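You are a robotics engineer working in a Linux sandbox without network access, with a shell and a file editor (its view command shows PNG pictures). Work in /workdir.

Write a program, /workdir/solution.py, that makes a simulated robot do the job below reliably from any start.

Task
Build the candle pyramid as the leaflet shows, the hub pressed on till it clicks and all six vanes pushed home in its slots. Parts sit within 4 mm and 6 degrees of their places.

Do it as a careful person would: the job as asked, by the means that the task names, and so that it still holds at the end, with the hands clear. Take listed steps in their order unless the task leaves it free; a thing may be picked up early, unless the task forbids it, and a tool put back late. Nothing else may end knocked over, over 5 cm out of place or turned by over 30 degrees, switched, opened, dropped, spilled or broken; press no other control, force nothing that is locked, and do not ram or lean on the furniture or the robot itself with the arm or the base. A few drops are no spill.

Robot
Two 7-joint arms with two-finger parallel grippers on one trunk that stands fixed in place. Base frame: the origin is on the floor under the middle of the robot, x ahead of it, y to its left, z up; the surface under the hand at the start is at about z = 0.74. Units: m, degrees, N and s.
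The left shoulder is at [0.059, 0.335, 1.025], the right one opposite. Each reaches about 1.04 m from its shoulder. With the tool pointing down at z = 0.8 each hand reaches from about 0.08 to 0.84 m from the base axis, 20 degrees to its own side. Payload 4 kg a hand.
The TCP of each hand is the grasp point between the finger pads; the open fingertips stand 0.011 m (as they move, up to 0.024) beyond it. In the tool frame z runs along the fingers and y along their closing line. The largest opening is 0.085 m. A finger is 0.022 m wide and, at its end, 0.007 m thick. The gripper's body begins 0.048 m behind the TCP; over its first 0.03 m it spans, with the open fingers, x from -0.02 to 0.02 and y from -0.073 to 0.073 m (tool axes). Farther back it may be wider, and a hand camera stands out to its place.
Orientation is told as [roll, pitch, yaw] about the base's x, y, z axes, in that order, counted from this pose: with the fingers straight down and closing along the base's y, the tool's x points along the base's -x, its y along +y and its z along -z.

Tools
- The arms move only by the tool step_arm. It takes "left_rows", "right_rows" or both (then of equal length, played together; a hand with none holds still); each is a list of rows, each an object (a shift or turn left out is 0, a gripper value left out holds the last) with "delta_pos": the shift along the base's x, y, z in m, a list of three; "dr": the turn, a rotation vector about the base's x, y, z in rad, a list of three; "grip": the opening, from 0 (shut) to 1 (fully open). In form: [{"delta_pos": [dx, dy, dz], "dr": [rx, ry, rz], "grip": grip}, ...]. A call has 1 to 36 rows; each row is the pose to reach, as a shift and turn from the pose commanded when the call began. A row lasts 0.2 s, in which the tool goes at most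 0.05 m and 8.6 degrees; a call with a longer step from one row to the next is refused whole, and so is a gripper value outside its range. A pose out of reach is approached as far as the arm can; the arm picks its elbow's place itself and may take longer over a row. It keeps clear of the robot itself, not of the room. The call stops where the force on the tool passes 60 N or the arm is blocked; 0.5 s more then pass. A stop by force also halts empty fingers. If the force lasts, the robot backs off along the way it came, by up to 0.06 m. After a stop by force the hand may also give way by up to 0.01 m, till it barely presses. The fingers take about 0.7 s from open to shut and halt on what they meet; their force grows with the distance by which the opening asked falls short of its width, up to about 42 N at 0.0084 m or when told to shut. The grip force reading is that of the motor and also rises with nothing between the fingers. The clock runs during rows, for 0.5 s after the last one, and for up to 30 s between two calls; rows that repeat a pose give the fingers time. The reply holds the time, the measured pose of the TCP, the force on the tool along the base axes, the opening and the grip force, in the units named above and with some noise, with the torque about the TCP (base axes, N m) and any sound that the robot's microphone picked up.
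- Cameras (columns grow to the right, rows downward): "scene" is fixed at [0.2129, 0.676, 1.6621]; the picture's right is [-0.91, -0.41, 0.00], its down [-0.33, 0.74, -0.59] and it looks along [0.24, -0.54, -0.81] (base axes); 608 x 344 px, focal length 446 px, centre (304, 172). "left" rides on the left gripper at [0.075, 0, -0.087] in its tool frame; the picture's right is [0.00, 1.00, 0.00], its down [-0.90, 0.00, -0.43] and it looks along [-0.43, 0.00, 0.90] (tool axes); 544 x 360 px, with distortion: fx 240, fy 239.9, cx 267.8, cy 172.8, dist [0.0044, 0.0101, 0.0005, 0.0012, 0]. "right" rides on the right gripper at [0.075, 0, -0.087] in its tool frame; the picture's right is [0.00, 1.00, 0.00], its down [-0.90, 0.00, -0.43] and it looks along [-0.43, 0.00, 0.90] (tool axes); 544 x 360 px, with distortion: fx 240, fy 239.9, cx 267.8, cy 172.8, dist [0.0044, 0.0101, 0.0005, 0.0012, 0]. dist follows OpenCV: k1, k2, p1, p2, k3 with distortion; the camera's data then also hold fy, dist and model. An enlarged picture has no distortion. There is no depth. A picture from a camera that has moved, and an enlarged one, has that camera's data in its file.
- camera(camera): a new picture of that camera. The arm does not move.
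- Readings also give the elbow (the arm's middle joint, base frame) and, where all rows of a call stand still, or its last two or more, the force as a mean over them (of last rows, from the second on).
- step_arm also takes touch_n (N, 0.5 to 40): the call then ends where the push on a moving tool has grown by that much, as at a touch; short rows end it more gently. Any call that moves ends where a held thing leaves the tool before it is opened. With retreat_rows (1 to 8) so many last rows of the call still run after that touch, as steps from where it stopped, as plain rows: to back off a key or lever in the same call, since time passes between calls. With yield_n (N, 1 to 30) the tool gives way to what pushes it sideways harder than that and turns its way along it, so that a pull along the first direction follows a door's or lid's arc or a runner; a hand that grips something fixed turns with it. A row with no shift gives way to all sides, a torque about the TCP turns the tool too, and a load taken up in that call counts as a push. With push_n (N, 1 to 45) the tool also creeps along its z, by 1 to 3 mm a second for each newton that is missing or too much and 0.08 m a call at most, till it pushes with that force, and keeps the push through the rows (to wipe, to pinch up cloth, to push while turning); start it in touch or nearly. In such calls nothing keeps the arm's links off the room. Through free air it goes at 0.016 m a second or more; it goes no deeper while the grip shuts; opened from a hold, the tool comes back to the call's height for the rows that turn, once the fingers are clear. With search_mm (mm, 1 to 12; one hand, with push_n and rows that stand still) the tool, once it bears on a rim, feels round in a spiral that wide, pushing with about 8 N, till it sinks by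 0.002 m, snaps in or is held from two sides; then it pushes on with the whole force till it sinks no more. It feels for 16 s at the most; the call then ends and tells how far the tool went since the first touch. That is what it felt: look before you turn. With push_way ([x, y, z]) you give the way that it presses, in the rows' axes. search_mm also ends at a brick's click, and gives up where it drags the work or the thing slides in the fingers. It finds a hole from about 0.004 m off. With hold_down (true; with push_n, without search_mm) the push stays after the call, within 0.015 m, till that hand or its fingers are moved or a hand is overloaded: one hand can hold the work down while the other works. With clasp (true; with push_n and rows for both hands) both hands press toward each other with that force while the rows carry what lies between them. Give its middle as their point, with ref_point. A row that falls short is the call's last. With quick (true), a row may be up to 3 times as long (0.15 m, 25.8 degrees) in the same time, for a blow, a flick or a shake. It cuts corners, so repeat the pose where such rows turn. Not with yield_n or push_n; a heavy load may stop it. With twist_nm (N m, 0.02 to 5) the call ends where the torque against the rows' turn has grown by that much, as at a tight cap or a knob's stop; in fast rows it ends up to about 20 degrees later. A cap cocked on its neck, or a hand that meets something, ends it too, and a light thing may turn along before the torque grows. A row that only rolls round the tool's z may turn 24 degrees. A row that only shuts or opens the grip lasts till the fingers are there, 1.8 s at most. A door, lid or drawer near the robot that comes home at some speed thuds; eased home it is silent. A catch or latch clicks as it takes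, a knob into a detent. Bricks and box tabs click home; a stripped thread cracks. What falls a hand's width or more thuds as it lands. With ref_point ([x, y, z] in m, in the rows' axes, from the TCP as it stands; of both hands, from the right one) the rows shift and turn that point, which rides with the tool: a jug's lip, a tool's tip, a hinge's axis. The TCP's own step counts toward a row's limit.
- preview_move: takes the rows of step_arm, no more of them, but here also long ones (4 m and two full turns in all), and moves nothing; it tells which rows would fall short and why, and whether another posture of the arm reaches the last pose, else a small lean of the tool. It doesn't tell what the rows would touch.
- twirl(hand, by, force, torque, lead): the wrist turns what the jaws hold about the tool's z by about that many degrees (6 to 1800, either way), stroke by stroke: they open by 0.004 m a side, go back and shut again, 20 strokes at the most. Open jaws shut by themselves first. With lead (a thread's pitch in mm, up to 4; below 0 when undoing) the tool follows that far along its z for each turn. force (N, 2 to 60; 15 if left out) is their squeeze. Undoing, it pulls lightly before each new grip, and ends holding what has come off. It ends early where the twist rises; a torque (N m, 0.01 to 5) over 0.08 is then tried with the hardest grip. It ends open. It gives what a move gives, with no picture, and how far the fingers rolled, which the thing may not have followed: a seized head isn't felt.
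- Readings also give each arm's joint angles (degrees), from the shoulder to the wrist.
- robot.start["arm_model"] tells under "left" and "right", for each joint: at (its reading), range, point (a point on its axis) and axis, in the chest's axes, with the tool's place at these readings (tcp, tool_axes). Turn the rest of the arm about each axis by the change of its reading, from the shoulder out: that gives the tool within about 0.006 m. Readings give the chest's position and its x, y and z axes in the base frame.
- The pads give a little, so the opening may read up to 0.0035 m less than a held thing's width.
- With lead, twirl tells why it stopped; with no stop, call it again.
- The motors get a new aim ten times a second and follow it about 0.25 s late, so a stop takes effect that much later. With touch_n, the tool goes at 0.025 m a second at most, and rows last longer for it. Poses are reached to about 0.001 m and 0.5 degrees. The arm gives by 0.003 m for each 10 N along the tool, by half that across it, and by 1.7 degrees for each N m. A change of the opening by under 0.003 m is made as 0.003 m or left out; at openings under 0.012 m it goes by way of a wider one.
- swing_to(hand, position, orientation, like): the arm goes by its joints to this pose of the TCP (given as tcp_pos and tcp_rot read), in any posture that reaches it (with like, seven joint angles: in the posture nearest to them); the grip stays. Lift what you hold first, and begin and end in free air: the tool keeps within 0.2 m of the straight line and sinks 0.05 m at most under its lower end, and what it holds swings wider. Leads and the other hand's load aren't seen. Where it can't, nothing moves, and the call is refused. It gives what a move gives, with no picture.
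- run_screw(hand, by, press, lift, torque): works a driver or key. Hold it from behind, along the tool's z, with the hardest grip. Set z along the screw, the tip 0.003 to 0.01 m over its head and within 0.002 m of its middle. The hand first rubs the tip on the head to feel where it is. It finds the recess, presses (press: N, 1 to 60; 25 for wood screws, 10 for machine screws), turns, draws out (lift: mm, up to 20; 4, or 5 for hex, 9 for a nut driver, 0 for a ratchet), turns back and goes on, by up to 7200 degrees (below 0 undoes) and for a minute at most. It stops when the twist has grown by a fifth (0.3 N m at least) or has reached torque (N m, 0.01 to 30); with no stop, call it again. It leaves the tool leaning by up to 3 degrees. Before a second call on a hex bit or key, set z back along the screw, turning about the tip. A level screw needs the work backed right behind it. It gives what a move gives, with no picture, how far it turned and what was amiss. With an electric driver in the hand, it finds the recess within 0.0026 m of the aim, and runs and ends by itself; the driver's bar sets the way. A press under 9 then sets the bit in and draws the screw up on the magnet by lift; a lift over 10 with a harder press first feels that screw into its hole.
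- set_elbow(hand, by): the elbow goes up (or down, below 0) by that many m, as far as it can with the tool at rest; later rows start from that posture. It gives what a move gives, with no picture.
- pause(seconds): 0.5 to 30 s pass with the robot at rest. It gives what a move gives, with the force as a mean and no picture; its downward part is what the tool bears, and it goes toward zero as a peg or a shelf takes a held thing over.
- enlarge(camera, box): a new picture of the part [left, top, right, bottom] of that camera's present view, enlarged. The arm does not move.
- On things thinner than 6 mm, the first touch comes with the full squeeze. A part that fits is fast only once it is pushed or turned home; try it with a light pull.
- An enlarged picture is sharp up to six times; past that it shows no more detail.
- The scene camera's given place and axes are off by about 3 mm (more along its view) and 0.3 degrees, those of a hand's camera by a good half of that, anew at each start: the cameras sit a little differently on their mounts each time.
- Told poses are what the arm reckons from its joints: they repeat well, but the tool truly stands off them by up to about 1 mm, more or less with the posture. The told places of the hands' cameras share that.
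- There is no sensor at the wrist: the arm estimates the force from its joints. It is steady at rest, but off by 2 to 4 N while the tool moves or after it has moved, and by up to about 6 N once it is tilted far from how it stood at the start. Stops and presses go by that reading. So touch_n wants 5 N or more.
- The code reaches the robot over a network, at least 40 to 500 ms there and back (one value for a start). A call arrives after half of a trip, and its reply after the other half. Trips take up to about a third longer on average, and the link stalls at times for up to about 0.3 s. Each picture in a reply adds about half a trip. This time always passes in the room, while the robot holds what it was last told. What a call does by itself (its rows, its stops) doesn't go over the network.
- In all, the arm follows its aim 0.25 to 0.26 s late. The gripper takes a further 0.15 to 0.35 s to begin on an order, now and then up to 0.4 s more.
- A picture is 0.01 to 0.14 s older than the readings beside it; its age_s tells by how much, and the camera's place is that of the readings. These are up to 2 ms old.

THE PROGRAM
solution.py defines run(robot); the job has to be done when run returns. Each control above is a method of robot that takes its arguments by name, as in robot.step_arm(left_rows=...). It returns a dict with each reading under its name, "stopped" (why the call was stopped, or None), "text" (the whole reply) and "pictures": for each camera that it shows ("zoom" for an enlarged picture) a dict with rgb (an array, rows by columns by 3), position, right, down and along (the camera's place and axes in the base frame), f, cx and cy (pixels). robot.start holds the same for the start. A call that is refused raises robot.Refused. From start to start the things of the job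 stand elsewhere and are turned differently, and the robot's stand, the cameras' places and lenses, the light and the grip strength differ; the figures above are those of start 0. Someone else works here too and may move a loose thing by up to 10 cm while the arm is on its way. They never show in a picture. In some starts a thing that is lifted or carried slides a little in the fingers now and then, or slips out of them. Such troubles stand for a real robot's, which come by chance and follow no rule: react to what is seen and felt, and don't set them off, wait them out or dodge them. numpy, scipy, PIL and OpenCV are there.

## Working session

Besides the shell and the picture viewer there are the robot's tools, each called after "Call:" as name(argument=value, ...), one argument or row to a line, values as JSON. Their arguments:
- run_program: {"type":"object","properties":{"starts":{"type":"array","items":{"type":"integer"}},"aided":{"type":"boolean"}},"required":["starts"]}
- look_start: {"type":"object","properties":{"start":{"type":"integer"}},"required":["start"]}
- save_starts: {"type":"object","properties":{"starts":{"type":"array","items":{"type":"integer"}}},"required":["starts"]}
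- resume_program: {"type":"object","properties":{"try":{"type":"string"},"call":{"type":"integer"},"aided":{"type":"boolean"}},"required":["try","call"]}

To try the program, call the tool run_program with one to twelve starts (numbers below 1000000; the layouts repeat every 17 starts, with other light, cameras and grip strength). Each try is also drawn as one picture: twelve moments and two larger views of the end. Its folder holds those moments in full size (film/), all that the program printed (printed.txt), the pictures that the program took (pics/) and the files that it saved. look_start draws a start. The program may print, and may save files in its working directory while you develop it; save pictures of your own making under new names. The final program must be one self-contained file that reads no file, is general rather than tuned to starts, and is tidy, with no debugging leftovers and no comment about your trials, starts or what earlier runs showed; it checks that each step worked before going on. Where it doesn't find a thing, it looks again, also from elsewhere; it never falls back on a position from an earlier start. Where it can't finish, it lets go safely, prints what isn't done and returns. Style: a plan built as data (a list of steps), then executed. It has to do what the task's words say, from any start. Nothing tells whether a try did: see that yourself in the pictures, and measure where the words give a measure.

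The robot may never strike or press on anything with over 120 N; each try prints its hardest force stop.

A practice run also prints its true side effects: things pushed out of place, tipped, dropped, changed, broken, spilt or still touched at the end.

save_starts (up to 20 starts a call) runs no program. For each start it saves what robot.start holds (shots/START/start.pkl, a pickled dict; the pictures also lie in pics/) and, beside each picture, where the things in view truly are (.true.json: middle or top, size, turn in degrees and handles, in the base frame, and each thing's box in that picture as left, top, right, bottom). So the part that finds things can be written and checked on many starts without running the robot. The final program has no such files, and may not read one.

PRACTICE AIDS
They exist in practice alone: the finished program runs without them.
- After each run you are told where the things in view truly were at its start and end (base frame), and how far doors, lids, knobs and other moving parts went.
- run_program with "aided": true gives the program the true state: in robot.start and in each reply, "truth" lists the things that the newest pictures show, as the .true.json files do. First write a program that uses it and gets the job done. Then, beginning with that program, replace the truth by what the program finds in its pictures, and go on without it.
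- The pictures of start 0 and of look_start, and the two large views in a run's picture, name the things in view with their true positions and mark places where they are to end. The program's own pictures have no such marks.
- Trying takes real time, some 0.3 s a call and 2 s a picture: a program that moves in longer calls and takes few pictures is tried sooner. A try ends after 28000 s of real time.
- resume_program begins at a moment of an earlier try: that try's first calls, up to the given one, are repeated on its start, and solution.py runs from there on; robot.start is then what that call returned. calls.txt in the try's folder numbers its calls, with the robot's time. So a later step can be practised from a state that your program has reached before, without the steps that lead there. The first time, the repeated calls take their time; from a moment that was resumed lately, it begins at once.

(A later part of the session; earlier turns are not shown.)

```bash
cd /workdir && cat src/s7_plan.py dev/wrap.py build.py
```

```text
# ---------------------------------------------------------------- grasps and seats

Grasp = collections.namedtuple("Grasp", "pose width cost")
Step = collections.namedtuple("Step", "kind host seats depth force")


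def along_axis(height, width, depth, leans, cost=0.0):
    """Grasps across a round part at a height of its axis, which lies that deep beyond the TCP."""
    return [Grasp(backed(shift(0, 0, height * MM) @ leaning(0, lean), depth * MM), width * MM, cost + abs(lean) / 45)
            for lean in leans]


def by_faces(x, y, slope, cost=0.0):
    """A grasp of a vane by its faces, from its wide end's side and with the camera toward the tang."""
    pose = shift(x * MM, y * MM, 0) @ turn("z", slope - 90) @ turn("x", -90) @ FINGERS_DOWN
    return Grasp(backed(pose, 5 * MM), 3 * MM, cost)


SLANTS = (-75, -60, -45, -30, -15, 0, 15, 30, 45, 60, 75)
GRASPS = {
    "turntable": along_axis(165, 6, 10, (0, -20, 20)) + along_axis(120, 6, 14, (-60, -45, 45, 60), 1),
    "tree": along_axis(49, 32, 10, SLANTS),
    "skep": along_axis(22, 28, 14, SLANTS[2:-2]) + along_axis(22, 28, 17, (-75, -60, 60, 75)),
    "post": along_axis(144, 17, 5, (0,)) + along_axis(110, 14, 21, (-60, 60, 75, 90), 1),
    "candle": along_axis(48, 14, 10, (0, -12, -24, 12)) + along_axis(50, 14, 22, (-75, -60, 60, 75), 1),
    "cross": [Grasp(backed(shift(0, 0, 5.5 * MM) @ leaning(45, 0), depth * MM), 44 * MM, cost)
              for depth, cost in ((13, 0), (18, 1))],
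    "hub": along_axis(34.5, 18, 14, (0,)) + along_axis(38, 18, 16, (-60, -45, 45, 60), 1),
    "vane": [by_faces(84, 14, 50), by_faces(86, 13, 38, 0.5), by_faces(82, 14, 62, 0.5)],
}

KNOB = GRASPS["hub"][0]

# Grasps that only serve to lift a fallen part, so that the other hand can take it over.
LIFTS = {"vane": [Grasp(backed(shift(8 * MM, 0, 0) @ leaning(yaw, 0), 23.5 * MM), 10 * MM, 0) for yaw in (0, 180)],
         "hub": along_axis(11, 62, 8, (-135, -110, -90, 90, 110, 135, 160, 180)),
         "candle": along_axis(16, 14, 22, (-90, 90)), "post": along_axis(70, 14, 21, (-90, 90)),
         "turntable": along_axis(90, 6, 18, (-90, -70, 70, 90))}

ROUND = [turn("z", yaw) for yaw in range(0, 360, 15)]


def both_ends(poses, height):
    return poses + [pose @ shift(0, 0, height * MM) @ turn("x", 180) for pose in poses]


# The turns that leave the grasped place of a part as it was.
SYMMETRIES = {"post": both_ends(ROUND, POST_LENGTH), "cross": both_ends(ROUND[::6], CROSS_TOP),
              "vane": both_ends(ROUND[:1], 0)}


def round_seats(radius, count, first, height):
    return [shift(x * MM, y * MM, height * MM) for x, y in ring(radius, count, first)]


POST_FOOT = POST_SOCKET_TOP - TENON
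FIGURE_SEATS = round_seats(FIGURE_CIRCLE, 2, 0, FIGURE_SOCKET_TOP - PEG)

# The leaflet's steps: the part, what takes it, its seats there, how deep it goes in, and the push that sends it home.
PLAN = [
    Step("turntable", "base", round_seats(0, 1, 0, BEARING_TOP - DISC_LOW), DISC_LOW * MM, 10),
    Step("tree", "turntable", FIGURE_SEATS, PEG * MM, 0),
    Step("skep", "turntable", FIGURE_SEATS, PEG * MM, 0),
    *4 * [Step("post", "base", round_seats(POST_CIRCLE, 4, 0, POST_FOOT), TENON * MM, 15)],
    Step("cross", "base", round_seats(0, 1, 0, POST_FOOT + POST_LENGTH - TENON), 48 * MM, 15),
    *4 * [Step("candle", "base", round_seats(CUP_CIRCLE, 4, 45, 18), 16 * MM, 10)],
    Step("hub", "turntable", round_seats(0, 1, 0, SHAFT_TOP - 18), 18 * MM, 45),
    *6 * [Step("vane", "hub", [slot_frame(k) @ shift(-SLOT_DEPTH * MM) for k in range(6)], SLOT_DEPTH * MM, 36)],
]

APPROACH, LIFT, HOVER = 0.07, 0.035, 0.02
ROOM_TO_GRASP, ROOM_TO_LET_GO = 0.018, 0.01
PATIENCE = 8


def cheapest_clear(arm, tools, costs, openings, ways_out, things):
    """Yields the indices and costs of tool poses at which the hand is clear, as well as on its ways out."""
    costs = costs + arm.strain(tools)
    order = [k for k in np.argsort(costs) if costs[k] < 12]
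    for first in range(0, len(order), 60):
        batch = order[first:first + 60]
        spheres = np.concatenate([placed(np.array([tools[k], *ways_out(k)]), hand_spheres(openings[k])) for k in batch])
        gap = gaps(spheres, things).reshape(len(batch), -1).min(axis=1)
        found = sorted(zip(costs[batch] + 2 * (1 - gap / 0.008).clip(0), batch, gap))
        yield from ((k, cost) for cost, k, room in found if room > 0.0005)


class Planner(Cell):
    """Chooses grasps, seats and routes."""

    def free_seats(self, step):
        host = self.first(step.host)
        taken = [thing.pose[:3, 3] for thing in self.things if thing.built and thing.host is host and thing.kind != "turntable"]
        return [seat for seat in step.seats if all(length((host.pose @ seat)[:3, 3] - place) > 0.008 for place in taken)]

    def rotor(self):
        """The hub and the vanes in it."""
        return [self.first("hub")] + [thing for thing in self.things if thing.built and thing.kind == "vane"]

    def on_knob(self, yaw):
        """The pose in which a hand holds the hub with its fingers closing at right angles to that heading."""
        return upright(*self.first("hub").pose[:3, 3], yaw) @ KNOB.pose

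    def way_out(self, step, seat):
        """The direction in which a part comes out of its seat."""
        return (self.first("hub").pose @ seat)[:3, 0] if step.kind == "vane" else UP

    def placements(self, arm, step, grasp, seats, things):
        """Yields the seats, with their costs, at which the hand is clear while it holds a part so."""
        tools, costs = self.first(step.host).pose @ np.array(seats) @ grasp.pose, np.zeros(len(seats))
        if step.kind == "vane":
            holds = [self.on_knob(heading(self.way_out(step, seat)) + 90) for seat in seats]
            costs = 0.5 * self.other(arm).strain(np.array(holds))

        def ways_out(k):
            return [moved(tools[k], self.way_out(step, seats[k]) * (step.depth + HOVER) * share) for share in (0.5, 1)] + [
                backed(tools[k], APPROACH * share) for share in (0.3, 0.6, 1)]

        openings = np.full(len(tools), grasp.width + ROOM_TO_LET_GO)
        for k, cost in cheapest_clear(arm, tools, costs, openings, ways_out, things):
            yield seats[k], cost

    def choices(self, step, part):
        """All ways in which a part may sit, and what is then in the way. The hub can be turned to suit a vane."""
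        if step.kind == "vane":
            return [yaw @ step.seats[0] @ own for yaw in ROUND for own in SYMMETRIES["vane"]], self.without(part, *self.rotor())
        turns = {"turntable": ROUND[::6], "hub": ROUND[::4]}.get(step.kind) or SYMMETRIES.get(step.kind, ROUND)
        return [seat @ own for seat in self.free_seats(step) for own in turns], self.without(part)

    def way_to_seat(self, arm, step, grasp, seats, things, start, joints, other):
        """The seat for a part held so, the route to the pose in front of it, and their cost."""
        outline = np.r_[hand_spheres(grasp.width), load_spheres(SHAPES[step.kind], inverse(grasp.pose))]
        for seat, cost in itertools.islice(self.placements(arm, step, grasp, seats, things), 6):
            tool = self.first(step.host).pose @ seat @ grasp.pose
            hover = moved(tool, self.way_out(step, seat) * (step.depth + HOVER))
            route = find_route(arm, start, joints, hover, outline, things, other)
            if route and self.can_follow(arm, route.joints, [hover, tool, backed(tool, APPROACH)]):
                return seat, route, cost + route.cost
        return None

    def can_follow(self, arm, joints, corners):
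        """The joint angles after straight moves from corner to corner, if the arm can make them."""
        followed = arm.follow(joints, np.concatenate([path(a, b) for a, b in zip(corners, corners[1:])]))
        return followed if followed and gaps(followed[1], self.things).min() > 0 else None

    def usable(self, arm, step, part):
        """The grasps of a part, each with the cost of building it in so."""
        grasps = []
        for grasp in GRASPS[step.kind]:
            _, cost = next(self.placements(arm, step, grasp, *self.choices(step, part)), (None, 20))
            grasps.append(grasp._replace(cost=grasp.cost + cost))
        return grasps

    def picks(self, arm, parts, grasps):
        """Yields the cost, the part, the grasp and the arm's pose and joint angles for ways to lift one of the parts."""
        options = [(part, grasp._replace(pose=own @ grasp.pose))
                   for grasp in grasps for part in parts for own in SYMMETRIES.get(part.kind, ROUND)]
        tools = np.array([part.pose @ grasp.pose for part, grasp in options])
        costs, openings = np.array([(grasp.cost, grasp.width + ROOM_TO_GRASP) for _, grasp in options]).T

        def ways_out(k):
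            return [backed(tools[k], APPROACH * share) for share in (0.3, 0.6, 1)] + [moved(tools[k], UP * LIFT)]

        for k, cost in itertools.islice(cheapest_clear(arm, tools, costs, openings, ways_out, self.things), 12):
            near, lifted = backed(tools[k], APPROACH), moved(tools[k], UP * LIFT)
            route = find_route(arm, arm.pose, arm.joints, near, hand_spheres(openings[k]), self.things, self.other(arm).parked)
            after = route and self.can_follow(arm, route.joints, [near, tools[k], lifted])
            if after:
                yield cost + route.cost, *options[k], lifted, after[0]

    def direct_plans(self, arm, step, parts):
        """Yields ways to grasp one of the parts from which the same hand can build it in."""
        for cost, part, grasp, lifted, joints in self.picks(arm, parts, self.usable(arm, step, parts[0])):
            onward = self.way_to_seat(arm, step, grasp, *self.choices(step, part), lifted, joints, self.other(arm).parked)
            if onward:
                yield cost + onward[2], arm, part, grasp

    def relay_plans(self, arm, step, parts):
        """Yields ways to lift one of the parts from which the other hand can take it over."""
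        for cost, part, grasp, lifted, joints in self.picks(arm, parts, GRASPS[step.kind] + LIFTS.get(step.kind, [])):
            meeting = self.meeting(arm, step, part, grasp, lifted, joints)
            if meeting:
                yield cost + meeting[2], arm, part, grasp

    def meeting(self, giver, step, part, held, start, joints):
        """The other hand's grasp of a held part, the route to where the hands meet, and their cost."""
        taker, things, rng = self.other(giver), self.without(part), np.random.default_rng(0)
        in_the_way = placed(held.pose[None], hand_spheres(held.width + ROOM_TO_LET_GO))[0]
        grasps = [grasp._replace(pose=own @ grasp.pose) for grasp in self.usable(taker, step, part) if grasp.cost < 12
                  for own in SYMMETRIES.get(step.kind, ROUND)[::1 if step.kind == "vane" else 3]]
        grasps = [grasp for grasp in grasps if 0.004 < between_bodies(placed(np.array(
            [backed(grasp.pose, APPROACH * share) for share in (0, 0.5, 1)]), hand_spheres(grasp.width + ROOM_TO_GRASP)), in_the_way).min()]
        if not grasps:
            return None
        poses = spins(Rotation.random(3000, rng).as_rotvec())
        poses[:, :3, 3] = rng.uniform([0.35, -0.3, 0.92], [0.6, 0.3, 1.15], (len(poses), 3))
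        above_base = np.linalg.norm(poses[:, :2, 3] - self.first("base").pose[:2, 3], axis=1) < 0.2
        costs = np.array([taker.strain(poses @ grasp.pose) + grasp.cost for grasp in grasps])
        totals = costs.min(axis=0) + giver.strain(poses @ held.pose) + above_base + 3 * poses[:, 2, 3]
        outline = np.r_[hand_spheres(held.width), load_spheres(part.shape, inverse(held.pose))]
        for k in np.argsort(totals)[:10]:
            grasp, offer = grasps[costs[:, k].argmin()], poses[k] @ held.pose
            tool = poses[k] @ grasp.pose
            route = find_route(giver, start, joints, offer, outline, things, taker.parked)
            if not route or gaps(placed(np.array([offer]), outline), things)[0] < 0.02:
                continue
            body = np.r_[placed(offer[None], outline)[0], giver.link_spheres(giver.posture(route.joints)[1][None])[0]]
            way = find_route(taker, taker.park, np.radians(PARK_JOINTS), backed(tool, APPROACH),
                             hand_spheres(grasp.width + ROOM_TO_GRASP), things, body)
            if (way and gaps(placed(tool[None], hand_spheres(WIDEST)), things)[0] > 0.02
                    and self.can_follow(taker, way.joints, [backed(tool, APPROACH), tool])
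                    and self.can_follow(giver, route.joints, [offer, backed(offer, APPROACH)])):
                return grasp, route, totals[k] + route.cost + way.cost
        return None


# ================= dev wrapper
import pickle, time, os, traceback
np.set_printoptions(precision=2, suppress=True, linewidth=200)
_T0 = time.process_time(); _S = dict(calls=0, t=0.0, views=0, fits=[], robot=None)
def note(*a):
    with open('log.txt', 'a') as f: print(f"[{_S['calls']} {_S['t']:.0f}s c{time.process_time()-_T0:.0f}]", *a, file=f)
def show(T): return f"{T[:3,3]*1000} tilt {angle(T[:3,2],UP):.1f}@{heading(T[:3,2]):.0f} yaw {heading(T[:3,0]):.1f}"
def _kind(shape): return next((k for k, v in SHAPES.items() if v is shape), '?')
_call = Cell.call
def _logged_call(self, name, **a):
    _S['calls'] += 1
    r = _call(self, name, **a); _S['t'] = r.get('time', _S['t']); _S['last'] = {**_S['last'], **{k: v for k, v in r.items() if 'times;' not in k and 'stopped in' not in k}}
    if name != 'enlarge':
        sides = [s for s in ('left', 'right') if s + '_rows' in a or a.get('hand') == s]
        opts = {k: v for k, v in a.items() if not k.endswith('_rows') and k not in ('position', 'orientation', 'like', 'push_way')}
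        snd = [l for l in r['text'].splitlines() if any(w in l.lower() for w in ('heard', 'felt', 'search'))]
        for s in sides:
            rows = a.get(s + '_rows', [])
            note('.', name, s, len(rows), rows[0].get('grip', '') if rows else '', opts or '', r[s + '_tcp_pos'], r[s + '_tcp_rot'], 'F', r[s + '_ft_force'], 'w', r[s + '_gripper_width'], 'q', np.round(r[s + '_joint angles']).astype(int), (r['stopped'] or '')[:90], *snd)
    return r
Cell.call = _logged_call
_look = Cell.look
def _logged_look(self, arm, points=None):
    v = _look(self, arm, points)
    for h, a in zip(v.hands, self.arms): h.opening = a.opening
    v.n = _S['calls']; v.truth = _S['last'].get('truth'); return v
Cell.look = _logged_look
def _keep(tag, kind, start, m, views, others):
    by, ro = between(start, m.pose); c = SHAPES[kind].middle
    note(tag, kind, 'q %.2f n %d' % (m.quality, m.count), 'views', [v.n for v in views], 'moved', (carry(m.pose, c) - carry(start, c)) * 1000, np.degrees(ro), '->', show(m.pose))
    _S['fits'].append(dict(tag=tag, kind=kind, start=start, pose=m.pose, q=m.quality, call=_S['calls'], others=[(t.kind, t.pose) for t in others if t.kind in SHAPES],
        views=[dict(n=v.n, side=v.side, camera=v.camera, told=v.told, f=v.f, centre=v.centre, hands=[(h.pose, h.opening) for h in v.hands]) for v in views]))
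_depth = [0]
def _wrapfit(name):
    f = globals()[name]
    def g(*a, **k):
        _depth[0] += 1
        try: m = f(*a, **k)
        finally: _depth[0] -= 1
        if not _depth[0]:
            if name == 'fit' and _S.get('many') is not None: _S['many'].append((a, m))
            elif name == 'fit': _keep(name, _kind(a[0]), a[1], m, a[2], a[4] if len(a) > 4 else ())
            elif name == 'identify': _keep(name, a[0], a[1][0], m, a[2], a[3])
            elif name == 'fit_turned': _keep(name, a[0], a[1], m, a[2], a[4])
            else: note(name, show(m[0]), {s: np.r_[e[:3, 3] * 1000, np.degrees(between(np.eye(4), e)[1])] for s, e in m[1].items()})
        return m
    globals()[name] = g
for _n in ('fit', 'identify', 'fit_turned', 'mounting_errors'): _wrapfit(_n)
_search = search
def search(kind, views, gains, known):
    r = _search(kind, views, gains, known); note('search', kind, len(r), *(['%.2f' % r[0][1], show(r[0][0])] if r else [])); return r
_Trouble_init = Trouble.__init__
def _trouble(self, *a): Exception.__init__(self, *a); note('TROUBLE', *a, '| in', ' < '.join(x.name for x in traceback.extract_stack()[-2::-1] if x.name not in ('g', '_logged_step', '_logged_call'))[:60])
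Trouble.__init__ = _trouble
def _state(b):
    ix = lambda t: b.things.index(t) if t in b.things else None
    return dict(start=_S['start'], gains=b.gains, call=_S['calls'], things=[dict(kind=t.kind, pose=t.pose, host=ix(t.host), built=t.built, sure=t.sure) for t in b.things],
                arms=[dict(held=ix(a.held), grip=a.grip, width=a.width, camera_error=a.camera_error) for a in b.arms], reading={k: v for k, v in _S['last'].items() if k not in ('pictures', 'truth')})
def _restore(b, st):
    b.gains = st['gains']; b.things = [Thing(t['kind'], t['pose']) for t in st['things']]
    for t, d in zip(b.things, st['things']): t.host, t.built, t.sure = None if d['host'] is None else b.things[d['host']], d['built'], d['sure']
    for a, d in zip(b.arms, st['arms']):
        a.held, a.grip, a.width, a.camera_error = None if d['held'] is None else b.things[d['held']], d['grip'], d['width'], d['camera_error']; a.read(st['reading'])
    b.surveyed = True; b.overviews = 1
_carry_out = Builder.carry_out
def _logged_step(self, step):
    pickle.dump(_state(self), open(f"state_{_S['calls']}.pkl", 'wb')); note('===== STEP', step.kind)
    if step.kind == STOP_AT: raise SystemExit
    return _carry_out(self, step)
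Builder.carry_out = _logged_step
class _Proxy:
    def __init__(s, robot, start): s._r, s.start = robot, start
    def __getattr__(s, n): return getattr(s._r, n)
_run = run
def run(robot):
    global PLAN
    _S['start'] = _S['last'] = robot.start
    if RESUME:
        st = pickle.load(open(RESUME, 'rb')); _S['start'] = st['start']; _S['calls'] = st['call']; _S['last'] = st['reading']
        robot = _Proxy(robot, st['start']); Cell.survey = lambda self: _restore(self, st)
    try: _run(robot)
    except SystemExit: pass
    except Exception: note(traceback.format_exc()); print(traceback.format_exc().splitlines()[-1][-150:])
    finally: pickle.dump(_S['fits'], open('fits.pkl', 'wb')); note('END')
def _wrapmany(name):
    f = getattr(Builder, name)
    def g(self, *a, **k):
        _S['many'] = []
        try: return f(self, *a, **k)
        finally:
            many, _S['many'] = _S['many'], None
            if name == 'gauge_rotor' and many: many = many[1:] or many
            if many:
                x, m = max(many, key=lambda p: p[1].quality); _keep(f'{name}[{len(many)}]', _kind(x[0]) if _kind(x[0]) != '?' else 'hub', many[0][0][1], m, x[2], x[4])
    setattr(Builder, name, g)
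for _n in ('find_in_hand', 'gauge_rotor'): _wrapmany(_n)
_grasp = Builder.grasp
def _logged_grasp(self, arm, part, grasp):
    note('GRASP', arm.side, part.kind, show(part.pose), 'lean %.0f' % angle((part.pose @ grasp.pose)[:3, 2], -UP), 'vs axis %.0f' % angle(grasp.pose[:3, 2], -UP)); return _grasp(self, arm, part, grasp)
Builder.grasp = _logged_grasp
_recover = Builder.recover
def _logged_recover(self):
    pickle.dump(_state(self), open(f"state_{_S['calls']}.pkl", 'wb')); note('RECOVER'); return _recover(self)
Builder.recover = _logged_recover
"""build.py [final] [resume=PATH] [stop=KIND] [extra=FILE]"""
import sys,glob,os
a=dict(x.split('=') if '=' in x else (x,1) for x in sys.argv[1:])
s=''.join(open(f).read() for f in sorted(glob.glob('/workdir/src/s*.py')))
if 'final' not in a:
    s+=f"\nRESUME={os.path.abspath(a['resume']) if 'resume' in a else None!r}\nSTOP_AT={a.get('stop')!r}\nSKIP=True\n"+open('/workdir/dev/wrap.py').read()
    if 'extra' in a: s+=open(a['extra']).read()
compile(s,'solution.py','exec'); open('/workdir/solution.py','w').write(s); print(len(s.splitlines()),'lines')
```

```bash
cd /workdir && cat src/s8_job.py
```

```text
# ---------------------------------------------------------------- building

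class Builder(Planner):
    """Picks the parts up, builds them in, and sets right what goes wrong."""

    # ---- picking up

    def fetch(self, step):
        """Picks up a part for the step, a stray one first, and returns the arm that holds it."""
        parts = [thing for thing in self.things if thing.kind == step.kind and not thing.built]
        for part in parts:
            if not part.sure:
                self.inspect(part)
        parts = [part for part in parts if not part.host] or parts
        for planner in (self.direct_plans, self.relay_plans):
            plans = [plan for arm in self.arms for plan in itertools.islice(planner(arm, step, parts), 2)]
            if plans:
                _, arm, part, grasp = min(plans, key=lambda plan: plan[0])
                self.park(self.other(arm))
                self.grasp(arm, part, grasp)
                self.slide(arm, moved(arm.pose, UP * LIFT), stride=0.008)
                self.check_hold(arm)
                return arm if planner == self.direct_plans else self.hand_over(arm, step)
        parts[0].sure = False
        raise Trouble(f"no grasp of the {step.kind} is free")

    def grasp(self, arm, part, grasp):
        self.set_fingers(arm, grasp.width + ROOM_TO_GRASP)
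        self.travel(arm, backed(part.pose @ grasp.pose, APPROACH))
        loose = freedom([2.5, 2.5, 1], [2, 2, 2], shift(*part.middle()))
        part.sure = self.measure(part, [self.look(arm, part.corners())], loose, 0.007)
        if not part.sure:
            raise Trouble(f"the {part.kind} is not where it was")
        tool = part.pose @ grasp.pose
        self.slide(arm, backed(tool, 0.6 * APPROACH))
        if self.slide(arm, tool, touch_n=10) and length(arm.pose[:3, 3] - tool[:3, 3]) > 0.003:
            part.sure = False
            self.slide(arm, backed(tool, APPROACH))
            raise Trouble(f"something is in the way of the fingers at the {part.kind}")
        self.set_fingers(arm, 0)
        arm.held, arm.grip, arm.width, part.host = part, inverse(grasp.pose), grasp.width, None
        self.check_hold(arm)

    def holds(self, arm):
        return max(arm.width - 0.009, 0.0012) < arm.opening < arm.width + 0.006

    def check_hold(self, arm):
        if not self.holds(arm):
            raise Trouble(f"the {arm.held.kind} is not in the fingers")

    def let_go(self, arm):
        """Opens the fingers a little and draws them back."""
        arm.held = None
        self.set_fingers(arm, arm.opening + ROOM_TO_LET_GO)
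        self.slide(arm, backed(arm.pose, APPROACH))

    def find_in_hand(self, arm, views):
        """Measures how the held part sits in the fingers, in which it may have slid or swung."""
        part, pads = arm.held, backed(arm.pose, -0.012)
        loose, others = freedom([2.5, 0.5, 2.5], [1.5, 4, 2], pads), self.without(part)
        best = fit(part.shape, part.pose, views, loose, others, 0.007)
        if best.quality < 0.45:
            for swing, slip in itertools.product(range(-36, 37, 9), (0, 9 * MM, 18 * MM)):
                pose = moved(pads @ turn("y", swing) @ inverse(pads) @ part.pose, -UP * slip)
                match = fit(part.shape, pose, views, loose, others, 0.007)
                best = match if match.quality > best.quality + 0.03 else best
        if best.quality < SEEN:
            raise Trouble(f"the {part.kind} is not seen in the fingers")
        self.relocate(part, best.pose)

    def hand_over(self, giver, step):
        """Passes the held part to the other hand, and returns that arm."""
        part, taker = giver.held, self.other(giver)
        self.park(taker)
        self.find_in_hand(giver, [self.look(giver, part.corners())])
        meeting = self.meeting(giver, step, part, Grasp(inverse(giver.grip), giver.width, 0), giver.pose, giver.joints)
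        if not meeting:
            raise Trouble(f"the hands find no place to pass the {part.kind} on")
        self.play(giver, meeting[1].poses)
        self.check_hold(giver)
        self.find_in_hand(giver, [self.look(giver, part.corners())])
        self.grasp(taker, part, meeting[0])
        self.let_go(giver)
        self.park(giver)
        return taker

    # ---- parts that go in from above

    def sight(self, arm, host, seat):
        """Measures the held part and what takes it in one picture."""
        part, base = arm.held, self.first("base")
        around = carry(host.pose @ seat, [(x, y, 0.01) for x, y in ring(0.04 if part.shape.reach < 0.05 else 0.08, 8)])
        views = [self.look(arm, np.r_[part.corners(), around])]
        self.find_in_hand(arm, views)
        if part.kind == "hub":
            cross = self.first("cross")
            match = fit(cross.shape, cross.pose, views, freedom([2, 2, 0.5], [0.3, 0.3, 1], cross.pose), self.without(cross))
            base.sure = match.quality >= SEEN
            self.relocate(base, moved(base.pose, base.sure * (match.pose - cross.pose)[:3, 3]))
        else:
            base.sure = self.measure(host, views, self.play_of(host))
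        if not base.sure:
            raise Trouble(f"the {host.kind} is not where it was")

    @staticmethod
    def play_of(host):
        if host.kind == "base":
            return freedom([2, 2, 0.5], [0.1, 0.1, 1], host.pose)
        return freedom([1, 1, 0.5], [2, 2, 5], host.pose)

    def true_up(self, turntable):
        """Measures how the turntable is turned and how it leans."""
        views, start = self.look_round(turntable, 0.005), aligned(turntable.pose, UP)
        match = fit_turned("turntable", start, views, lambda pose: self.play_of(turntable), self.without(turntable), 0.006)
        if match.quality < SEEN:
            self.first("base").sure = False
            raise Trouble("the turntable is not where it was")
        self.relocate(turntable, match.pose)
        cross = self.first("cross")
        if cross.built:
            self.measure(cross, views, freedom([1, 1, 1], [0.5, 0.5, 1], cross.pose))

    def go_to_seat(self, arm, step, seats, things):
        """Carries the held part in front of the best of the seats, and returns that."""
        grasp = Grasp(inverse(arm.grip), arm.width, 0)
        way = self.way_to_seat(arm, step, grasp, seats, things, arm.pose, arm.joints, self.other(arm).body())
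        if not way:
            raise Stuck(f"there is no free way for the {step.kind}")
        self.play(arm, way[1].poses)
        self.check_hold(arm)
        return way[0]

    def bring(self, arm, step):
        """Carries the held part over a free seat, sights both, and returns the seat."""
        for _ in range(4):
            seat, grip = self.go_to_seat(arm, step, *self.choices(step, arm.held)), arm.grip
            self.sight(arm, self.first(step.host), seat)
            by, rotation = between(grip, arm.grip)
            if length(by) < 0.005 and length(rotation) < 0.06:
                return seat
        raise Trouble(f"the {step.kind} keeps sliding in the fingers")

    def thread(self, arm, tool):
        """Slips the cross over the tip of the shaft and leads it down to the posts."""
        turntable, cross = self.first("turntable"), arm.held
        self.measure(turntable, [self.look(arm, turntable.corners())], self.play_of(turntable))
        tip = carry(turntable.pose, UP * SHAFT_TOP * MM)
        over = moved(tool, tip - carry(tool @ arm.grip, cross.shape.middle) + UP * CROSS_TOP * MM / 2)
        self.slide(arm, moved(over, UP * 0.004))
        return not (self.slide(arm, moved(over, -UP * 0.008), stride=0.003, touch_n=6)
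                    or self.slide(arm, moved(tool, UP * 0.016), stride=0.005, touch_n=8))

    def lower(self, arm, step, seat, feel):
        """Lowers the held part into its seat, feeling round for it if asked, and tells whether it got there."""
        tool = self.first(step.host).pose @ seat @ inverse(arm.grip)
        if step.kind != "cross":
            self.slide(arm, moved(tool, UP * (step.depth + 0.004)))
        elif not self.thread(arm, tool):
            return False
        self.heard = ""
        self.slide(arm, moved(tool, UP * (-0.006 if step.force else 0.0005)), stride=0.003, touch_n=8)
        self.check_hold(arm)
        note("touch", step.kind, (arm.pose[:3, 3] - tool[:3, 3]) / MM)
        if feel and (arm.pose - tool)[2, 3] > 0.005:
            self.step({arm: [arm.pose] * 8}, push_n=10, push_way=[0, 0, -1], search_mm=3)
        if (arm.pose - tool)[2, 3] > 0.005:
            return False
        place = arm.pose
        for force in (20, 28, 36, 45, 45) if step.kind == "hub" else [step.force] * (step.force > 0):
            if "snap" not in self.heard:
                self.step({arm: [moved(place, UP * (arm.pose - place)[2, 3])] * 8}, push_n=force, push_way=[0, 0, -1])
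                note("pushed", step.kind, force, (arm.pose[:3, 3] - tool[:3, 3]) / MM, self.heard)
        self.slide(arm, moved(place, UP * (arm.pose - place)[2, 3]))
        return "snap" in self.heard or (arm.pose - tool)[2, 3] < (0.0 if step.kind == "hub" else 0.0035)

    def build_in(self, arm, step):
        """Sets the held part into a seat from above, lets go, and checks that it sits there."""
        part, host = arm.held, self.first(step.host)
        for attempt in range(4):
            seat = self.bring(arm, step)
            if self.lower(arm, step, seat, feel=attempt > 0):
                break
            self.slide(arm, moved(arm.pose, UP * (step.depth + HOVER - (part.pose - host.pose @ seat)[2, 3])), stride=0.008)
        else:
            raise Trouble(f"the {step.kind} does not go into its seat")
        views = [self.look(arm, part.corners())]
        self.let_go(arm)
        views.append(self.look(arm, part.corners()))
        part.pose = host.pose @ seat
        part.sure = self.measure(part, views, freedom([0.7, 0.7, 2], [1.5, 1.5, 2], part.pose))
        note("left at", show(inverse(host.pose @ seat) @ part.pose))
        if not part.sure:
            raise Trouble(f"the {step.kind} does not sit in its seat")
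        part.host, part.built = host, True

    # ---- the vanes

    def gauge_rotor(self, arm):
        """Measures the hub with the vanes that it has, however it has turned."""
        hub, *vanes = self.rotor()
        blades = [solid for vane in vanes for solid in vane_solids(inverse(hub.pose) @ vane.pose)]
        shape, others = Shape(hub.shape.solids + blades, hub.shape.marks), self.without(hub, *vanes)
        views = [self.look(arm, carry(hub.pose, [(x, y, 0.013) for x, y in ring(0.12 if vanes else 0.04, 12)]))]
        centred = fit(hub.shape, hub.pose, views, freedom([2, 2, 0.5], [0.5, 0.5, 1], hub.pose), others, 0.006)
        if centred.quality < SEEN:
            self.first("base").sure = False
            raise Trouble("the hub is not where it was")
        shape = shape if vanes else TURNS["hub"][0]
        loose = freedom([0.5] * 3, [0.5, 0.5, 2.5], centred.pose)
        best = None
        for yaw in sorted(np.arange(-180, 180, 6) if vanes else np.arange(-30, 30, 6), key=abs):
            match = fit(shape, centred.pose @ turn("z", yaw), views, loose, others, 0.007 if vanes else 0.003)
            best = match if not best or match.quality > best.quality + 0.02 else best
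            if vanes and best.quality > 0.55:
                break
        self.turn_rotor_to(best.pose)

    def turn_rotor_to(self, pose):
        """Moves the hub in the model, and turns the turntable along."""
        hub, turntable = self.first("hub"), self.first("turntable")
        self.relocate(turntable, turntable.pose @ turn("z", heading(pose[:3, 0]) - heading(hub.pose[:3, 0])))
        self.relocate(hub, pose)

    def take_knob(self, arm, yaw):
        """Brings the open fingers round the hub's knob."""
        self.set_fingers(arm, KNOB.width + ROOM_TO_GRASP)
        self.travel(arm, backed(self.on_knob(yaw), 0.06))
        self.gauge_rotor(arm)
        self.slide(arm, backed(self.on_knob(yaw), 0.03))
        if self.slide(arm, self.on_knob(yaw), touch_n=8) and (arm.pose - self.on_knob(yaw))[2, 3] > 0.003:
            raise Trouble("something is in the way of the fingers at the hub")

    def turn_rotor(self, arm, degrees):
        """Turns the hub by its knob, stroke by stroke, and leaves the open fingers as they stood."""
        rest, strokes = arm.pose, int(np.ceil(abs(degrees) / 65)) * (abs(degrees) > 3)
        for _ in range(strokes):
            stroke = UP * np.radians(degrees / strokes)
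            first, last = moved(rest, 0, -stroke), rest
            if not self.can_follow(arm, arm.joints, [rest, first]):
                first, last = rest, moved(rest, 0, stroke)
            self.slide(arm, first, stride=0.04)
            self.set_fingers(arm, KNOB.width - 0.003)
            self.slide(arm, last, stride=0.03)
            self.turn_rotor_to(moved(self.first("hub").pose, 0, stroke))
            self.set_fingers(arm, KNOB.width + ROOM_TO_LET_GO)
        self.slide(arm, rest, stride=0.04)

    def sight_vane(self, arm, vane, seat):
        """Measures a vane and the hub with both cameras, each across its line of sight, and returns how far out it stands."""
        hub = self.first("hub")
        views = [self.look(hand, np.r_[hub.corners(), vane.corners()]) for hand in self.arms]
        if not self.measure(hub, views, freedom([1.5, 1.5, 1], [1, 1, 3], hub.pose)):
            raise Trouble("the hub is not where it was")
        if arm.held:
            self.find_in_hand(arm, views)
        elif not self.measure(vane, views, freedom([3, 0.7, 0.7], [2, 3, 3], vane.pose @ shift(0.01)), 0.014):
            raise Trouble("the vane is not in its slot")
        weights, offsets = [], []
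        for view in views:
            tang, slot = (fit(thing.shape, thing.pose, [view], freedom([1] * 3, [0.2] * 3, thing.pose), self.without(thing), 0.002).pose
                          for thing in (vane, hub))
            sight = unit(view.camera[:3, 3] - tang[:3, 3])
            weights.append(np.eye(3) - 0.99 * np.outer(sight, sight))
            offsets.append(weights[-1] @ (tang - slot @ seat)[:3, 3])
        offset = np.linalg.solve(sum(weights), sum(offsets))
        self.relocate(vane, moved(vane.pose, offset + (hub.pose @ seat - vane.pose)[:3, 3]))
        rel = inverse(hub.pose @ seat) @ vane.pose
        note("vane rel", rel[:3, 3] / MM, np.degrees(between(np.eye(4), rel)[1]))
        return offset @ (hub.pose @ seat)[:3, 0]

    def press(self, arm, goal, way, limit):
        """Drives a hand toward the goal till it pushes that hard, while the other one keeps the hub in its place.

        Both arms give under the push, so they are steered against that, and are then let back together.
        """
        holder, calm = self.other(arm), arm.force
        brace, given = moved(holder.pose, -way * 0.0012), {hand: np.zeros(6) for hand in self.arms}
        rest = holder.pose
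        for _ in range(24):
            left, push = (goal - arm.pose)[:3, 3] @ way, (calm - arm.force) @ way
            note("press", "%.1f mm %.1f N" % (left / MM, push), "side %.1f" % length(np.cross(calm - arm.force, way)), "hub", (holder.pose - rest)[:3, 3] / MM, self.heard)
            if left < 0.001 or push > limit:
                break
            aims = {arm: moved(goal, -way * max(left - 0.003, 0)), holder: brace}
            if self.step({hand: [aim] * 2 for hand, aim in aims.items()})["stopped"]:
                break
            for hand, aim in aims.items():
                given[hand] += np.concatenate(between(hand.pose, aim))
        shares = np.linspace(0.2, 1, 5)
        self.step({hand: [moved(hand.pose, *np.split(-given[hand] * share, 2)) for share in shares] for hand in self.arms})
        note("eased", arm.force - calm, holder.force, (holder.pose - rest)[:3, 3] / MM)
        return push

    def start_vane(self, arm, step, seat):
        """Pushes the held vane into its slot as far as the grip bears, and tells whether it sticks there."""
        hub, vane = self.first("hub"), arm.held
        for _ in range(4):
            before = vane.pose
            self.sight_vane(arm, vane, seat)
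            near = hub.pose @ seat @ shift(step.depth + 0.003)
            settled = length((vane.pose - near)[:3, 3]) < 0.0025
            self.slide(arm, near @ inverse(arm.grip))
            if settled:
                break
        self.press(arm, hub.pose @ seat @ shift(-0.007) @ inverse(arm.grip), -self.way_out(step, seat), 29)
        self.check_hold(arm)
        return self.sight_vane(arm, vane, seat) < step.depth - 0.006

    def push_vane_home(self, arm, step, vane, seat, grip):
        """Presses on the end of a vane with the shut fingertips, and tells whether it is home then."""
        hub, corner = self.first("hub"), np.array([9.5, 3.5, 22.5]) * MM
        pusher = moved(inverse(grip), np.array([VANE_LENGTH * MM, 0, 0]) - carry(inverse(grip), corner))
        self.slide(arm, moved(arm.pose, self.way_out(step, seat) * 0.05))
        if self.sight_vane(arm, vane, seat) < 0.0005:
            return True
        self.set_fingers(arm, 0)
        for force in (step.force, step.force + 6, step.force + 6):
            self.slide(arm, vane.pose @ shift(0.008) @ pusher)
            self.slide(arm, vane.pose @ shift(-0.004) @ pusher, stride=0.003, touch_n=5)
            self.press(arm, hub.pose @ seat @ shift(-0.012) @ pusher, -self.way_out(step, seat), force)
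            self.slide(arm, moved(arm.pose, self.way_out(step, seat) * 0.012))
            vane.pose = hub.pose @ seat
            if self.sight_vane(arm, vane, seat) < 0.001:
                return True
        return False

    def slot_in(self, arm, step):
        """One hand turns a free slot toward the other and holds the hub, while that one pushes its vane home."""
        hub, vane, holder = self.first("hub"), arm.held, self.other(arm)
        grasp = Grasp(inverse(arm.grip), arm.width, 0)
        way = self.way_to_seat(arm, step, grasp, *self.choices(step, vane), arm.pose, arm.joints, holder.parked)
        if not way:
            raise Stuck("there is no free way for the vane")
        station = heading(self.way_out(step, way[0]))
        self.take_knob(holder, station + 90)
        turns = [(wrapped(station - heading(self.way_out(step, seat))), seat) for seat in self.free_seats(step)]
        degrees, slot = min(turns, key=lambda option: abs(option[0]))
        self.turn_rotor(holder, degrees)
        self.set_fingers(holder, 0)
        self.measure(hub, [self.look(holder, hub.corners())], freedom([1.5, 1.5, 0.5], [0.5, 0.5, 3], hub.pose))
        seat = self.go_to_seat(arm, step, [slot @ own for own in SYMMETRIES["vane"]], self.without(vane))
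        for _ in range(3):
            if self.start_vane(arm, step, seat):
                break
            self.press(arm, moved(arm.pose, self.way_out(step, seat) * 0.014), self.way_out(step, seat), 26)
        else:
            raise Trouble("the vane does not go into its slot")
        grip, arm.held, vane.host, vane.built = arm.grip, None, hub, True
        self.set_fingers(arm, arm.width + ROOM_TO_LET_GO)
        home = self.push_vane_home(arm, step, vane, seat, grip)
        self.let_go(holder)
        if not home:
            print("A vane does not go quite home.")

    def line_up(self):
        """Turns the finished rotor till the figures stand in line with two posts, as the leaflet shows them."""
        yaws = np.arange(0, 360, 30)
        holds = np.array([self.on_knob(yaw) for yaw in yaws])
        arm = min(self.arms, key=lambda arm: arm.strain(holds).min())
        self.park(self.other(arm))
        self.take_knob(arm, yaws[arm.strain(holds).argmin()])
        self.turn_rotor(arm, wrapped(heading(self.first("base").pose[:3, 0]) - heading(self.first("turntable").pose[:3, 0]), 90))
        self.let_go(arm)
        self.gauge_rotor(arm)

    # ---- the whole job

    def to_do(self):
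        """The steps of the plan that are not done."""
        built = collections.Counter(thing.kind for thing in self.things if thing.built)
        return [step for k, step in enumerate(PLAN) if [other.kind for other in PLAN[:k]].count(step.kind) >= built[step.kind]]

    def take_stock(self):
        """Looks for the base if it has been moved, and for the parts that have gone astray."""
        missing = collections.Counter(step.kind for step in PLAN) - collections.Counter(thing.kind for thing in self.things)
        if missing or not self.first("base").sure:
            views = self.overview()
            if not self.first("base").sure:
                self.find_base(views)
            for kind in missing.elements():
                self.spot(kind, views)

    def recover(self):
        """Strikes a lost part from the model, frees the empty hands, and takes both out of the way."""
        for arm in self.arms:
            if arm.held:
                self.set_fingers(arm, 0)
                if not self.holds(arm):
                    part, arm.held = arm.held, None
                    if self.other(arm).held is not part:
                        self.things.remove(part)
        for arm in sorted(self.arms, key=lambda arm: bool(arm.held)):
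            if not arm.held and arm.opening < WIDEST - 0.02:
                self.set_fingers(arm, arm.opening + ROOM_TO_LET_GO)
            self.park(arm)

    def carry_out(self, step):
        self.take_stock()
        arm = next((arm for arm in self.arms if arm.held), None)
        if step.host == "turntable":
            self.true_up(self.first("turntable"))
        arm = arm or self.fetch(step)
        (self.slot_in if step.kind == "vane" else self.build_in)(arm, step)

    def work(self):
        trouble = None
        for _ in range(PATIENCE):
            try:
                if trouble:
                    self.recover()
                if not self.surveyed:
                    self.survey()
                if isinstance(trouble, Stuck):
                    self.hand_over(next(arm for arm in self.arms if arm.held), self.to_do()[0])
                while self.to_do():
                    self.carry_out(self.to_do()[0])
                self.line_up()
                break
            except Trouble as latest:
                trouble = latest
        self.recover()


def run(robot):
    builder = Builder(robot)
    builder.work()
    for kind, count in collections.Counter(step.kind for step in builder.to_do()).items():
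        print(f"Not built in: {count} x {kind}")
```

```bash
cd /workdir && cat dev/sm.py dev/lg.sh dev/ov.py dev/fake.py dev/lib.py; ls runs/020_start11 | head -40; ls runs/020_start11/pics | wc -l
```

```text
"""sm.py RUNPREFIX: one short summary per start"""
import sys,glob,re,numpy as np
for pre in sys.argv[1:]:
  for d in sorted(glob.glob(f'/workdir/runs/{pre}*'),key=lambda s:int(s.split('start')[1])):
    L=open(d+'/log.txt').read().splitlines(); step='survey'; out=[]; vanes=[]; last=None; worst={}; push=[]; n=0
    num=lambda s:[float(x) for x in re.findall(r'-?\d+\.?\d*',s)]
    for l in L+['[] ===== STEP end']:
        head=re.sub(r' c\d+\]',']',l.split('] ')[0]+']'); body=l.split('] ',1)[-1]
        if '===== STEP' in l:
            if last is not None: vanes.append('%.1f/%d'%(last,max(push or [0]))); last=None; push=[]
            step=l.split()[-1]
        elif body.startswith('TROUBLE'): out.append(f'   {head} {step}: {body[8:130]}')
        elif 'heard' in l and 'snap' not in l and body.startswith('.'): out.append(f'   {head} {step}: '+l[l.index('heard'):][:30])
        elif body.startswith('vane rel'): last=num(body)[0]
        elif body.startswith('press'): push.append(num(body)[1])
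        elif body.startswith('left at'):
            v=num(body); w=worst.setdefault(step,[0,0,0]); worst[step]=[max(w[0],np.hypot(*v[:2])),max(w[1],v[2],key=abs),max(w[2],v[3])]
        elif body.startswith('touch ') and num(body)[2]>4: out.append(f'   {head} {body}')
        elif 'Error' in l: out.append('   '+l[:150])
    end=[l for l in L if l.endswith('END')]
    print(d.split('/')[-1],end[-1].split(']')[0]+']' if end else 'unfinished','vanes',' '.join(vanes),'|',' '.join(f'{k[:4]} {a:.1f},{b:.1f},{c:.0f}°' for k,(a,b,c) in worst.items()))
    if out: print('\n'.join(out[:14]))
#!/bin/bash
# lg.sh RUN [from-pattern] : condensed log
grep -v '\] \. ' /workdir/runs/$1/log.txt | grep -v '^  ' | grep -v '^$' | sed -n "/${2:-===== STEP}/,\$p" | sed -E 's/ c[0-9]+\]/]/; s/views \[[0-9, ]*\] //; s/ +/ /g; s/\[ /[/g' | cut -c1-${3:-150}
"""ov.py RUN [calls or kinds...]: overlays of logged fits -> pics/m.png"""
from lib import *
from PIL import Image
_ix={}
def pic_of(run,d):
    if run not in _ix:
        F=sorted(glob.glob(run+'/pics/*_zoom.json'),key=lambda f:int(os.path.basename(f).split('_')[0])); J=[json.load(open(f)) for f in F]
        _ix[run]=F,np.array([[*(np.array(j['position'])*1e4),j['f'],j['cx'],j['cy']] for j in J])
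    F,A=_ix[run]; k=np.abs(A-[*(d['told'][:3,3]*1e4),d['f'],*(d['centre']+.5)]).sum(1).argmin()
    return np.array(Image.open(F[k][:-4]+'png').convert('RGB'))
def views_of(run,f):
    out=[]
    for d in f['views']:
        rgb=pic_of(run,d)
        T=d['told']; v=View(dict(rgb=rgb,position=T[:3,3],right=T[:3,0],down=T[:3,1],along=T[:3,2],f=d['f'],cx=d['centre'][0]+.5,cy=d['centre'][1]+.5),d['side'],np.eye(4),[Thing('hand',p,hand_shape(o)) for p,o in d.get('hands') or [(d['tool'],d['opening'])]]); v.camera=d['camera']; v.n=d['n']; out.append(v)
    return out
def fits(run): return pickle.load(open(run+'/fits.pkl','rb'))
def others_of(f): return [Thing(k,p) for k,p in f['others']]
if __name__=='__main__':
    run='/workdir/runs/'+sys.argv[1]; ims=[]; cols=3
    for f in fits(run):
        if (str(f['call']) in sys.argv[2:] or f['kind'] in sys.argv[2:]) and len(f['views'])<=4:
            for v in views_of(run,f):
                im=draw(v,[(SHAPES[f['kind']],f['pose'])],others_of(f)); cv2.putText(im,f"{v.n} {f['kind']} {f['q']:.2f}",(4,16),0,0.55,(255,255,255),2); ims.append(im)
    save(ims[:16],'/workdir/pics/m.png',3 if len(ims)<10 else 4)
"""offline planner test: python3 fake.py STATE.pkl ... (vision is stubbed)"""
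import sys,glob,os,pickle
src=''.join(open(f).read() for f in sorted(glob.glob('/workdir/src/s*.py')))+"\nRESUME=None\nSTOP_AT=None\nSKIP=True\n"+open('/workdir/dev/wrap.py').read()
open('/tmp/fake_src.py','w').write(src); exec(compile(src,'/tmp/fake_src.py','exec'))
class Fake:
    class Refused(Exception): pass
    def __init__(s,st):
        s.start=st['start']; s.r=dict(st['reading']); s.arms={h:Arm(s.start,h) for h in('left','right')}; s.t=0; s.b=None
        for a in s.arms.values(): a.read(s.r)
    def reply(s,stop=None):
        for h,a in s.arms.items():
            s.r[h+'_tcp_pos']=a.pose[:3,3].round(4).tolist(); s.r[h+'_tcp_rot']=Rotation.from_matrix((a.pose@FINGERS_DOWN)[:3,:3]).as_euler('xyz',degrees=True).round(2).tolist()
            s.r[h+'_joint angles']=np.degrees(a.joints).tolist(); s.r[h+'_gripper_width']=a.opening
        return dict(s.r,stopped=stop,text='',time=s.t)
    def step_arm(s,touch_n=None,**k):
        stop=None
        for h,a in s.arms.items():
            rows=k.get(h+'_rows')
            if not rows: continue
            assert len(rows)<=36
            P=[moved(a.pose,np.array(r.get('delta_pos',[0,0,0.])),r.get('dr',[0,0,0])) for r in rows]
            for p,q in zip([a.pose]+P,P):
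                by,ro=between(p,q); assert length(by)<=0.05 and length(ro)<=np.radians(8.6),(by,ro)
            s.t+=0.2*len(rows)+0.7
            if 'grip' in rows[0]:
                g=rows[0]['grip']; a.opening=g*WIDEST if g else s.b.closing
            m=s.b.arms[h=='right']
            if touch_n and m.held is not None and hasattr(s.b,'fake_stop'): P=s.b.fake_stop(m,P)
            fine=[x for p,q in zip([a.pose]+P,P) for x in (blend(p,q,.5),q)]
            f=a.follow(a.joints,fine)
            if f is None: stop='cannot follow'
            else: a.joints,a.pose=f[0],P[-1]
        return s.reply(stop)
    def pause(s,seconds): s.t+=seconds; return s.reply()
    def swing_to(s,hand,position,orientation,like):
        a=s.arms[hand]; a.joints=np.radians(like); a.pose=a.posture(a.joints)[0]; s.t+=2; return s.reply()
class V: n=0
def fake_look(self,arm,points=None):
    v=V(); v.camera=arm.pose@arm.mount; _S['views']+=1; return v
Cell.look=fake_look
Cell.measure=lambda *a,**k:True
def _ins(self,thing): self.look_round(thing,0.02); thing.sure=True
Cell.inspect=_ins
Builder.true_up=lambda self,host:self.look_round(host,0.005)
_g=Builder.grasp
def _grasp(self,arm,part,grasp,*a,**k):
    self.closing=grasp.width; note('GRASP',arm.side,part.kind,show(part.pose),'tool',show(part.pose@grasp.pose@FINGERS_DOWN)); return _g(self,arm,part,grasp,*a,**k)
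Builder.grasp=_grasp
def trial(st):
    _S.update(start=st['start'],last=st['reading'],calls=0,views=0); f=Fake(st); b=Builder(f); f.b=b; _restore(b,st); t0=time.time()
    for i,step in enumerate(PLAN[sum(t.built for t in b.things):]):
        try: _carry_out(b,step)
        except Trouble as e: return f'FAIL {i} {step.kind}: {e}'
    return f'ok sim {f.t:.0f}s cpu {time.time()-t0:.0f}s calls {_S["calls"]} views {_S["views"]}'
if __name__=='__main__':
    files=[os.path.abspath(f) for f in sys.argv[1:]]
    os.makedirs('/tmp/fake',exist_ok=True); os.chdir('/tmp/fake')
    if os.path.exists('log.txt'): os.remove('log.txt')
    for f in files: print(f[-30:],trial(pickle.load(open(f,'rb'))),flush=True)
import glob,pickle,json,sys,time,os
sys.path.insert(0,'/workdir/dev')
_src=''.join(open(f).read() for f in sorted(glob.glob('/workdir/src/s*.py')))
open('/tmp/core_src.py','w').write(_src)
exec(compile(_src,'/tmp/core_src.py','exec'))
from meas import load,save,ortho
np.set_printoptions(precision=4,suppress=True,linewidth=170)
CAMERA = shift(0.075, 0, -0.087) @ turn('y', -25.5) @ turn('z', 90)
def pview(pic,opening=0.085,corr=np.eye(4)):
    v=View(pic,None,corr,[]); v.hands=[Thing("hand",v.told@inverse(CAMERA),hand_shape(opening))]; return v
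def draw(view,items,others=(),scale=1):
    im=cv2.resize(view.rgb,None,fx=scale,fy=scale,interpolation=cv2.INTER_CUBIC)
    for it in items:
        shape,pose=it[:2]
        s=Scan(view,shape,pose,[o for o in others if o.pose is not pose],0.0012)
        if not len(s.step): continue
        m,w,wd=edge_equations([s],np.zeros((len(s.step),1)),np.zeros(1),0.00017)
        for p,ok in zip(s.pixels,(w>0.08)&(abs(m)<2*wd)):
            cv2.circle(im,tuple(np.rint(((p+0.5)*scale-0.5)*16).astype(int)),16,(0,255,255) if ok else (255,0,255),-1,cv2.LINE_AA,4)
    return im
def show(T): return f"{T[:3,3]*1000} z={T[:3,2]} yaw={heading(T[:3,0]):.2f}"
def truth(s):
    th={}
    for c in ['scene','left','right']:
        for t in json.load(open(f'/workdir/shots/{s}/pics/000_{c}.true.json'))['things']: th[(t['name'],tuple(t['centre']))]=t
    return list(th.values())
def dataset(s):
    f=f'/tmp/ds{s}.pkl'
    d=pickle.load(open(f'/workdir/runs/008_start{s}/data.pkl','rb')); tr=truth(s%17)
    b=[t for t in tr if t['name']=='pyramid base'][0]
    V={h:[pview(x[3]) for x in d if x[1]==h and x[0]=='cal'] for h in('left','right')}
    if not os.path.exists(f): pickle.dump(mounting_errors(upright(b['centre'][0],b['centre'][1],TABLE,b['yaw']),V),open(f,'wb'))
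    T,E=pickle.load(open(f,'rb'))
    S=[]
    for x in d:
        if x[0]=='survey': v=pview(x[3],corr=E[x[1]]); v.side=x[1]; S.append(v)
    return T,E,S,tr
def vortho(v,T,ur,vr,res,grid=0.01,lab=2):
    c=dict(rgb=v.rgb,position=v.camera[:3,3],right=v.camera[:3,0],down=v.camera[:3,1],along=v.camera[:3,2],f=v.f,cx=v.centre[0]+.5,cy=v.centre[1]+.5)
    return ortho(c,T[:3,3],T[:3,0],T[:3,1],ur,vr,res,grid,lab)
calls.txt
film
film.png
fits.pkl
log.txt
pics
printed.txt
solution.py
state_105.pkl
state_107.pkl
state_117.pkl
state_119.pkl
state_128.pkl
state_129.pkl
state_139.pkl
state_140.pkl
state_149.pkl
state_38.pkl
state_61.pkl
state_71.pkl
state_73.pkl
state_82.pkl
state_84.pkl
state_94.pkl
state_96.pkl
110
```

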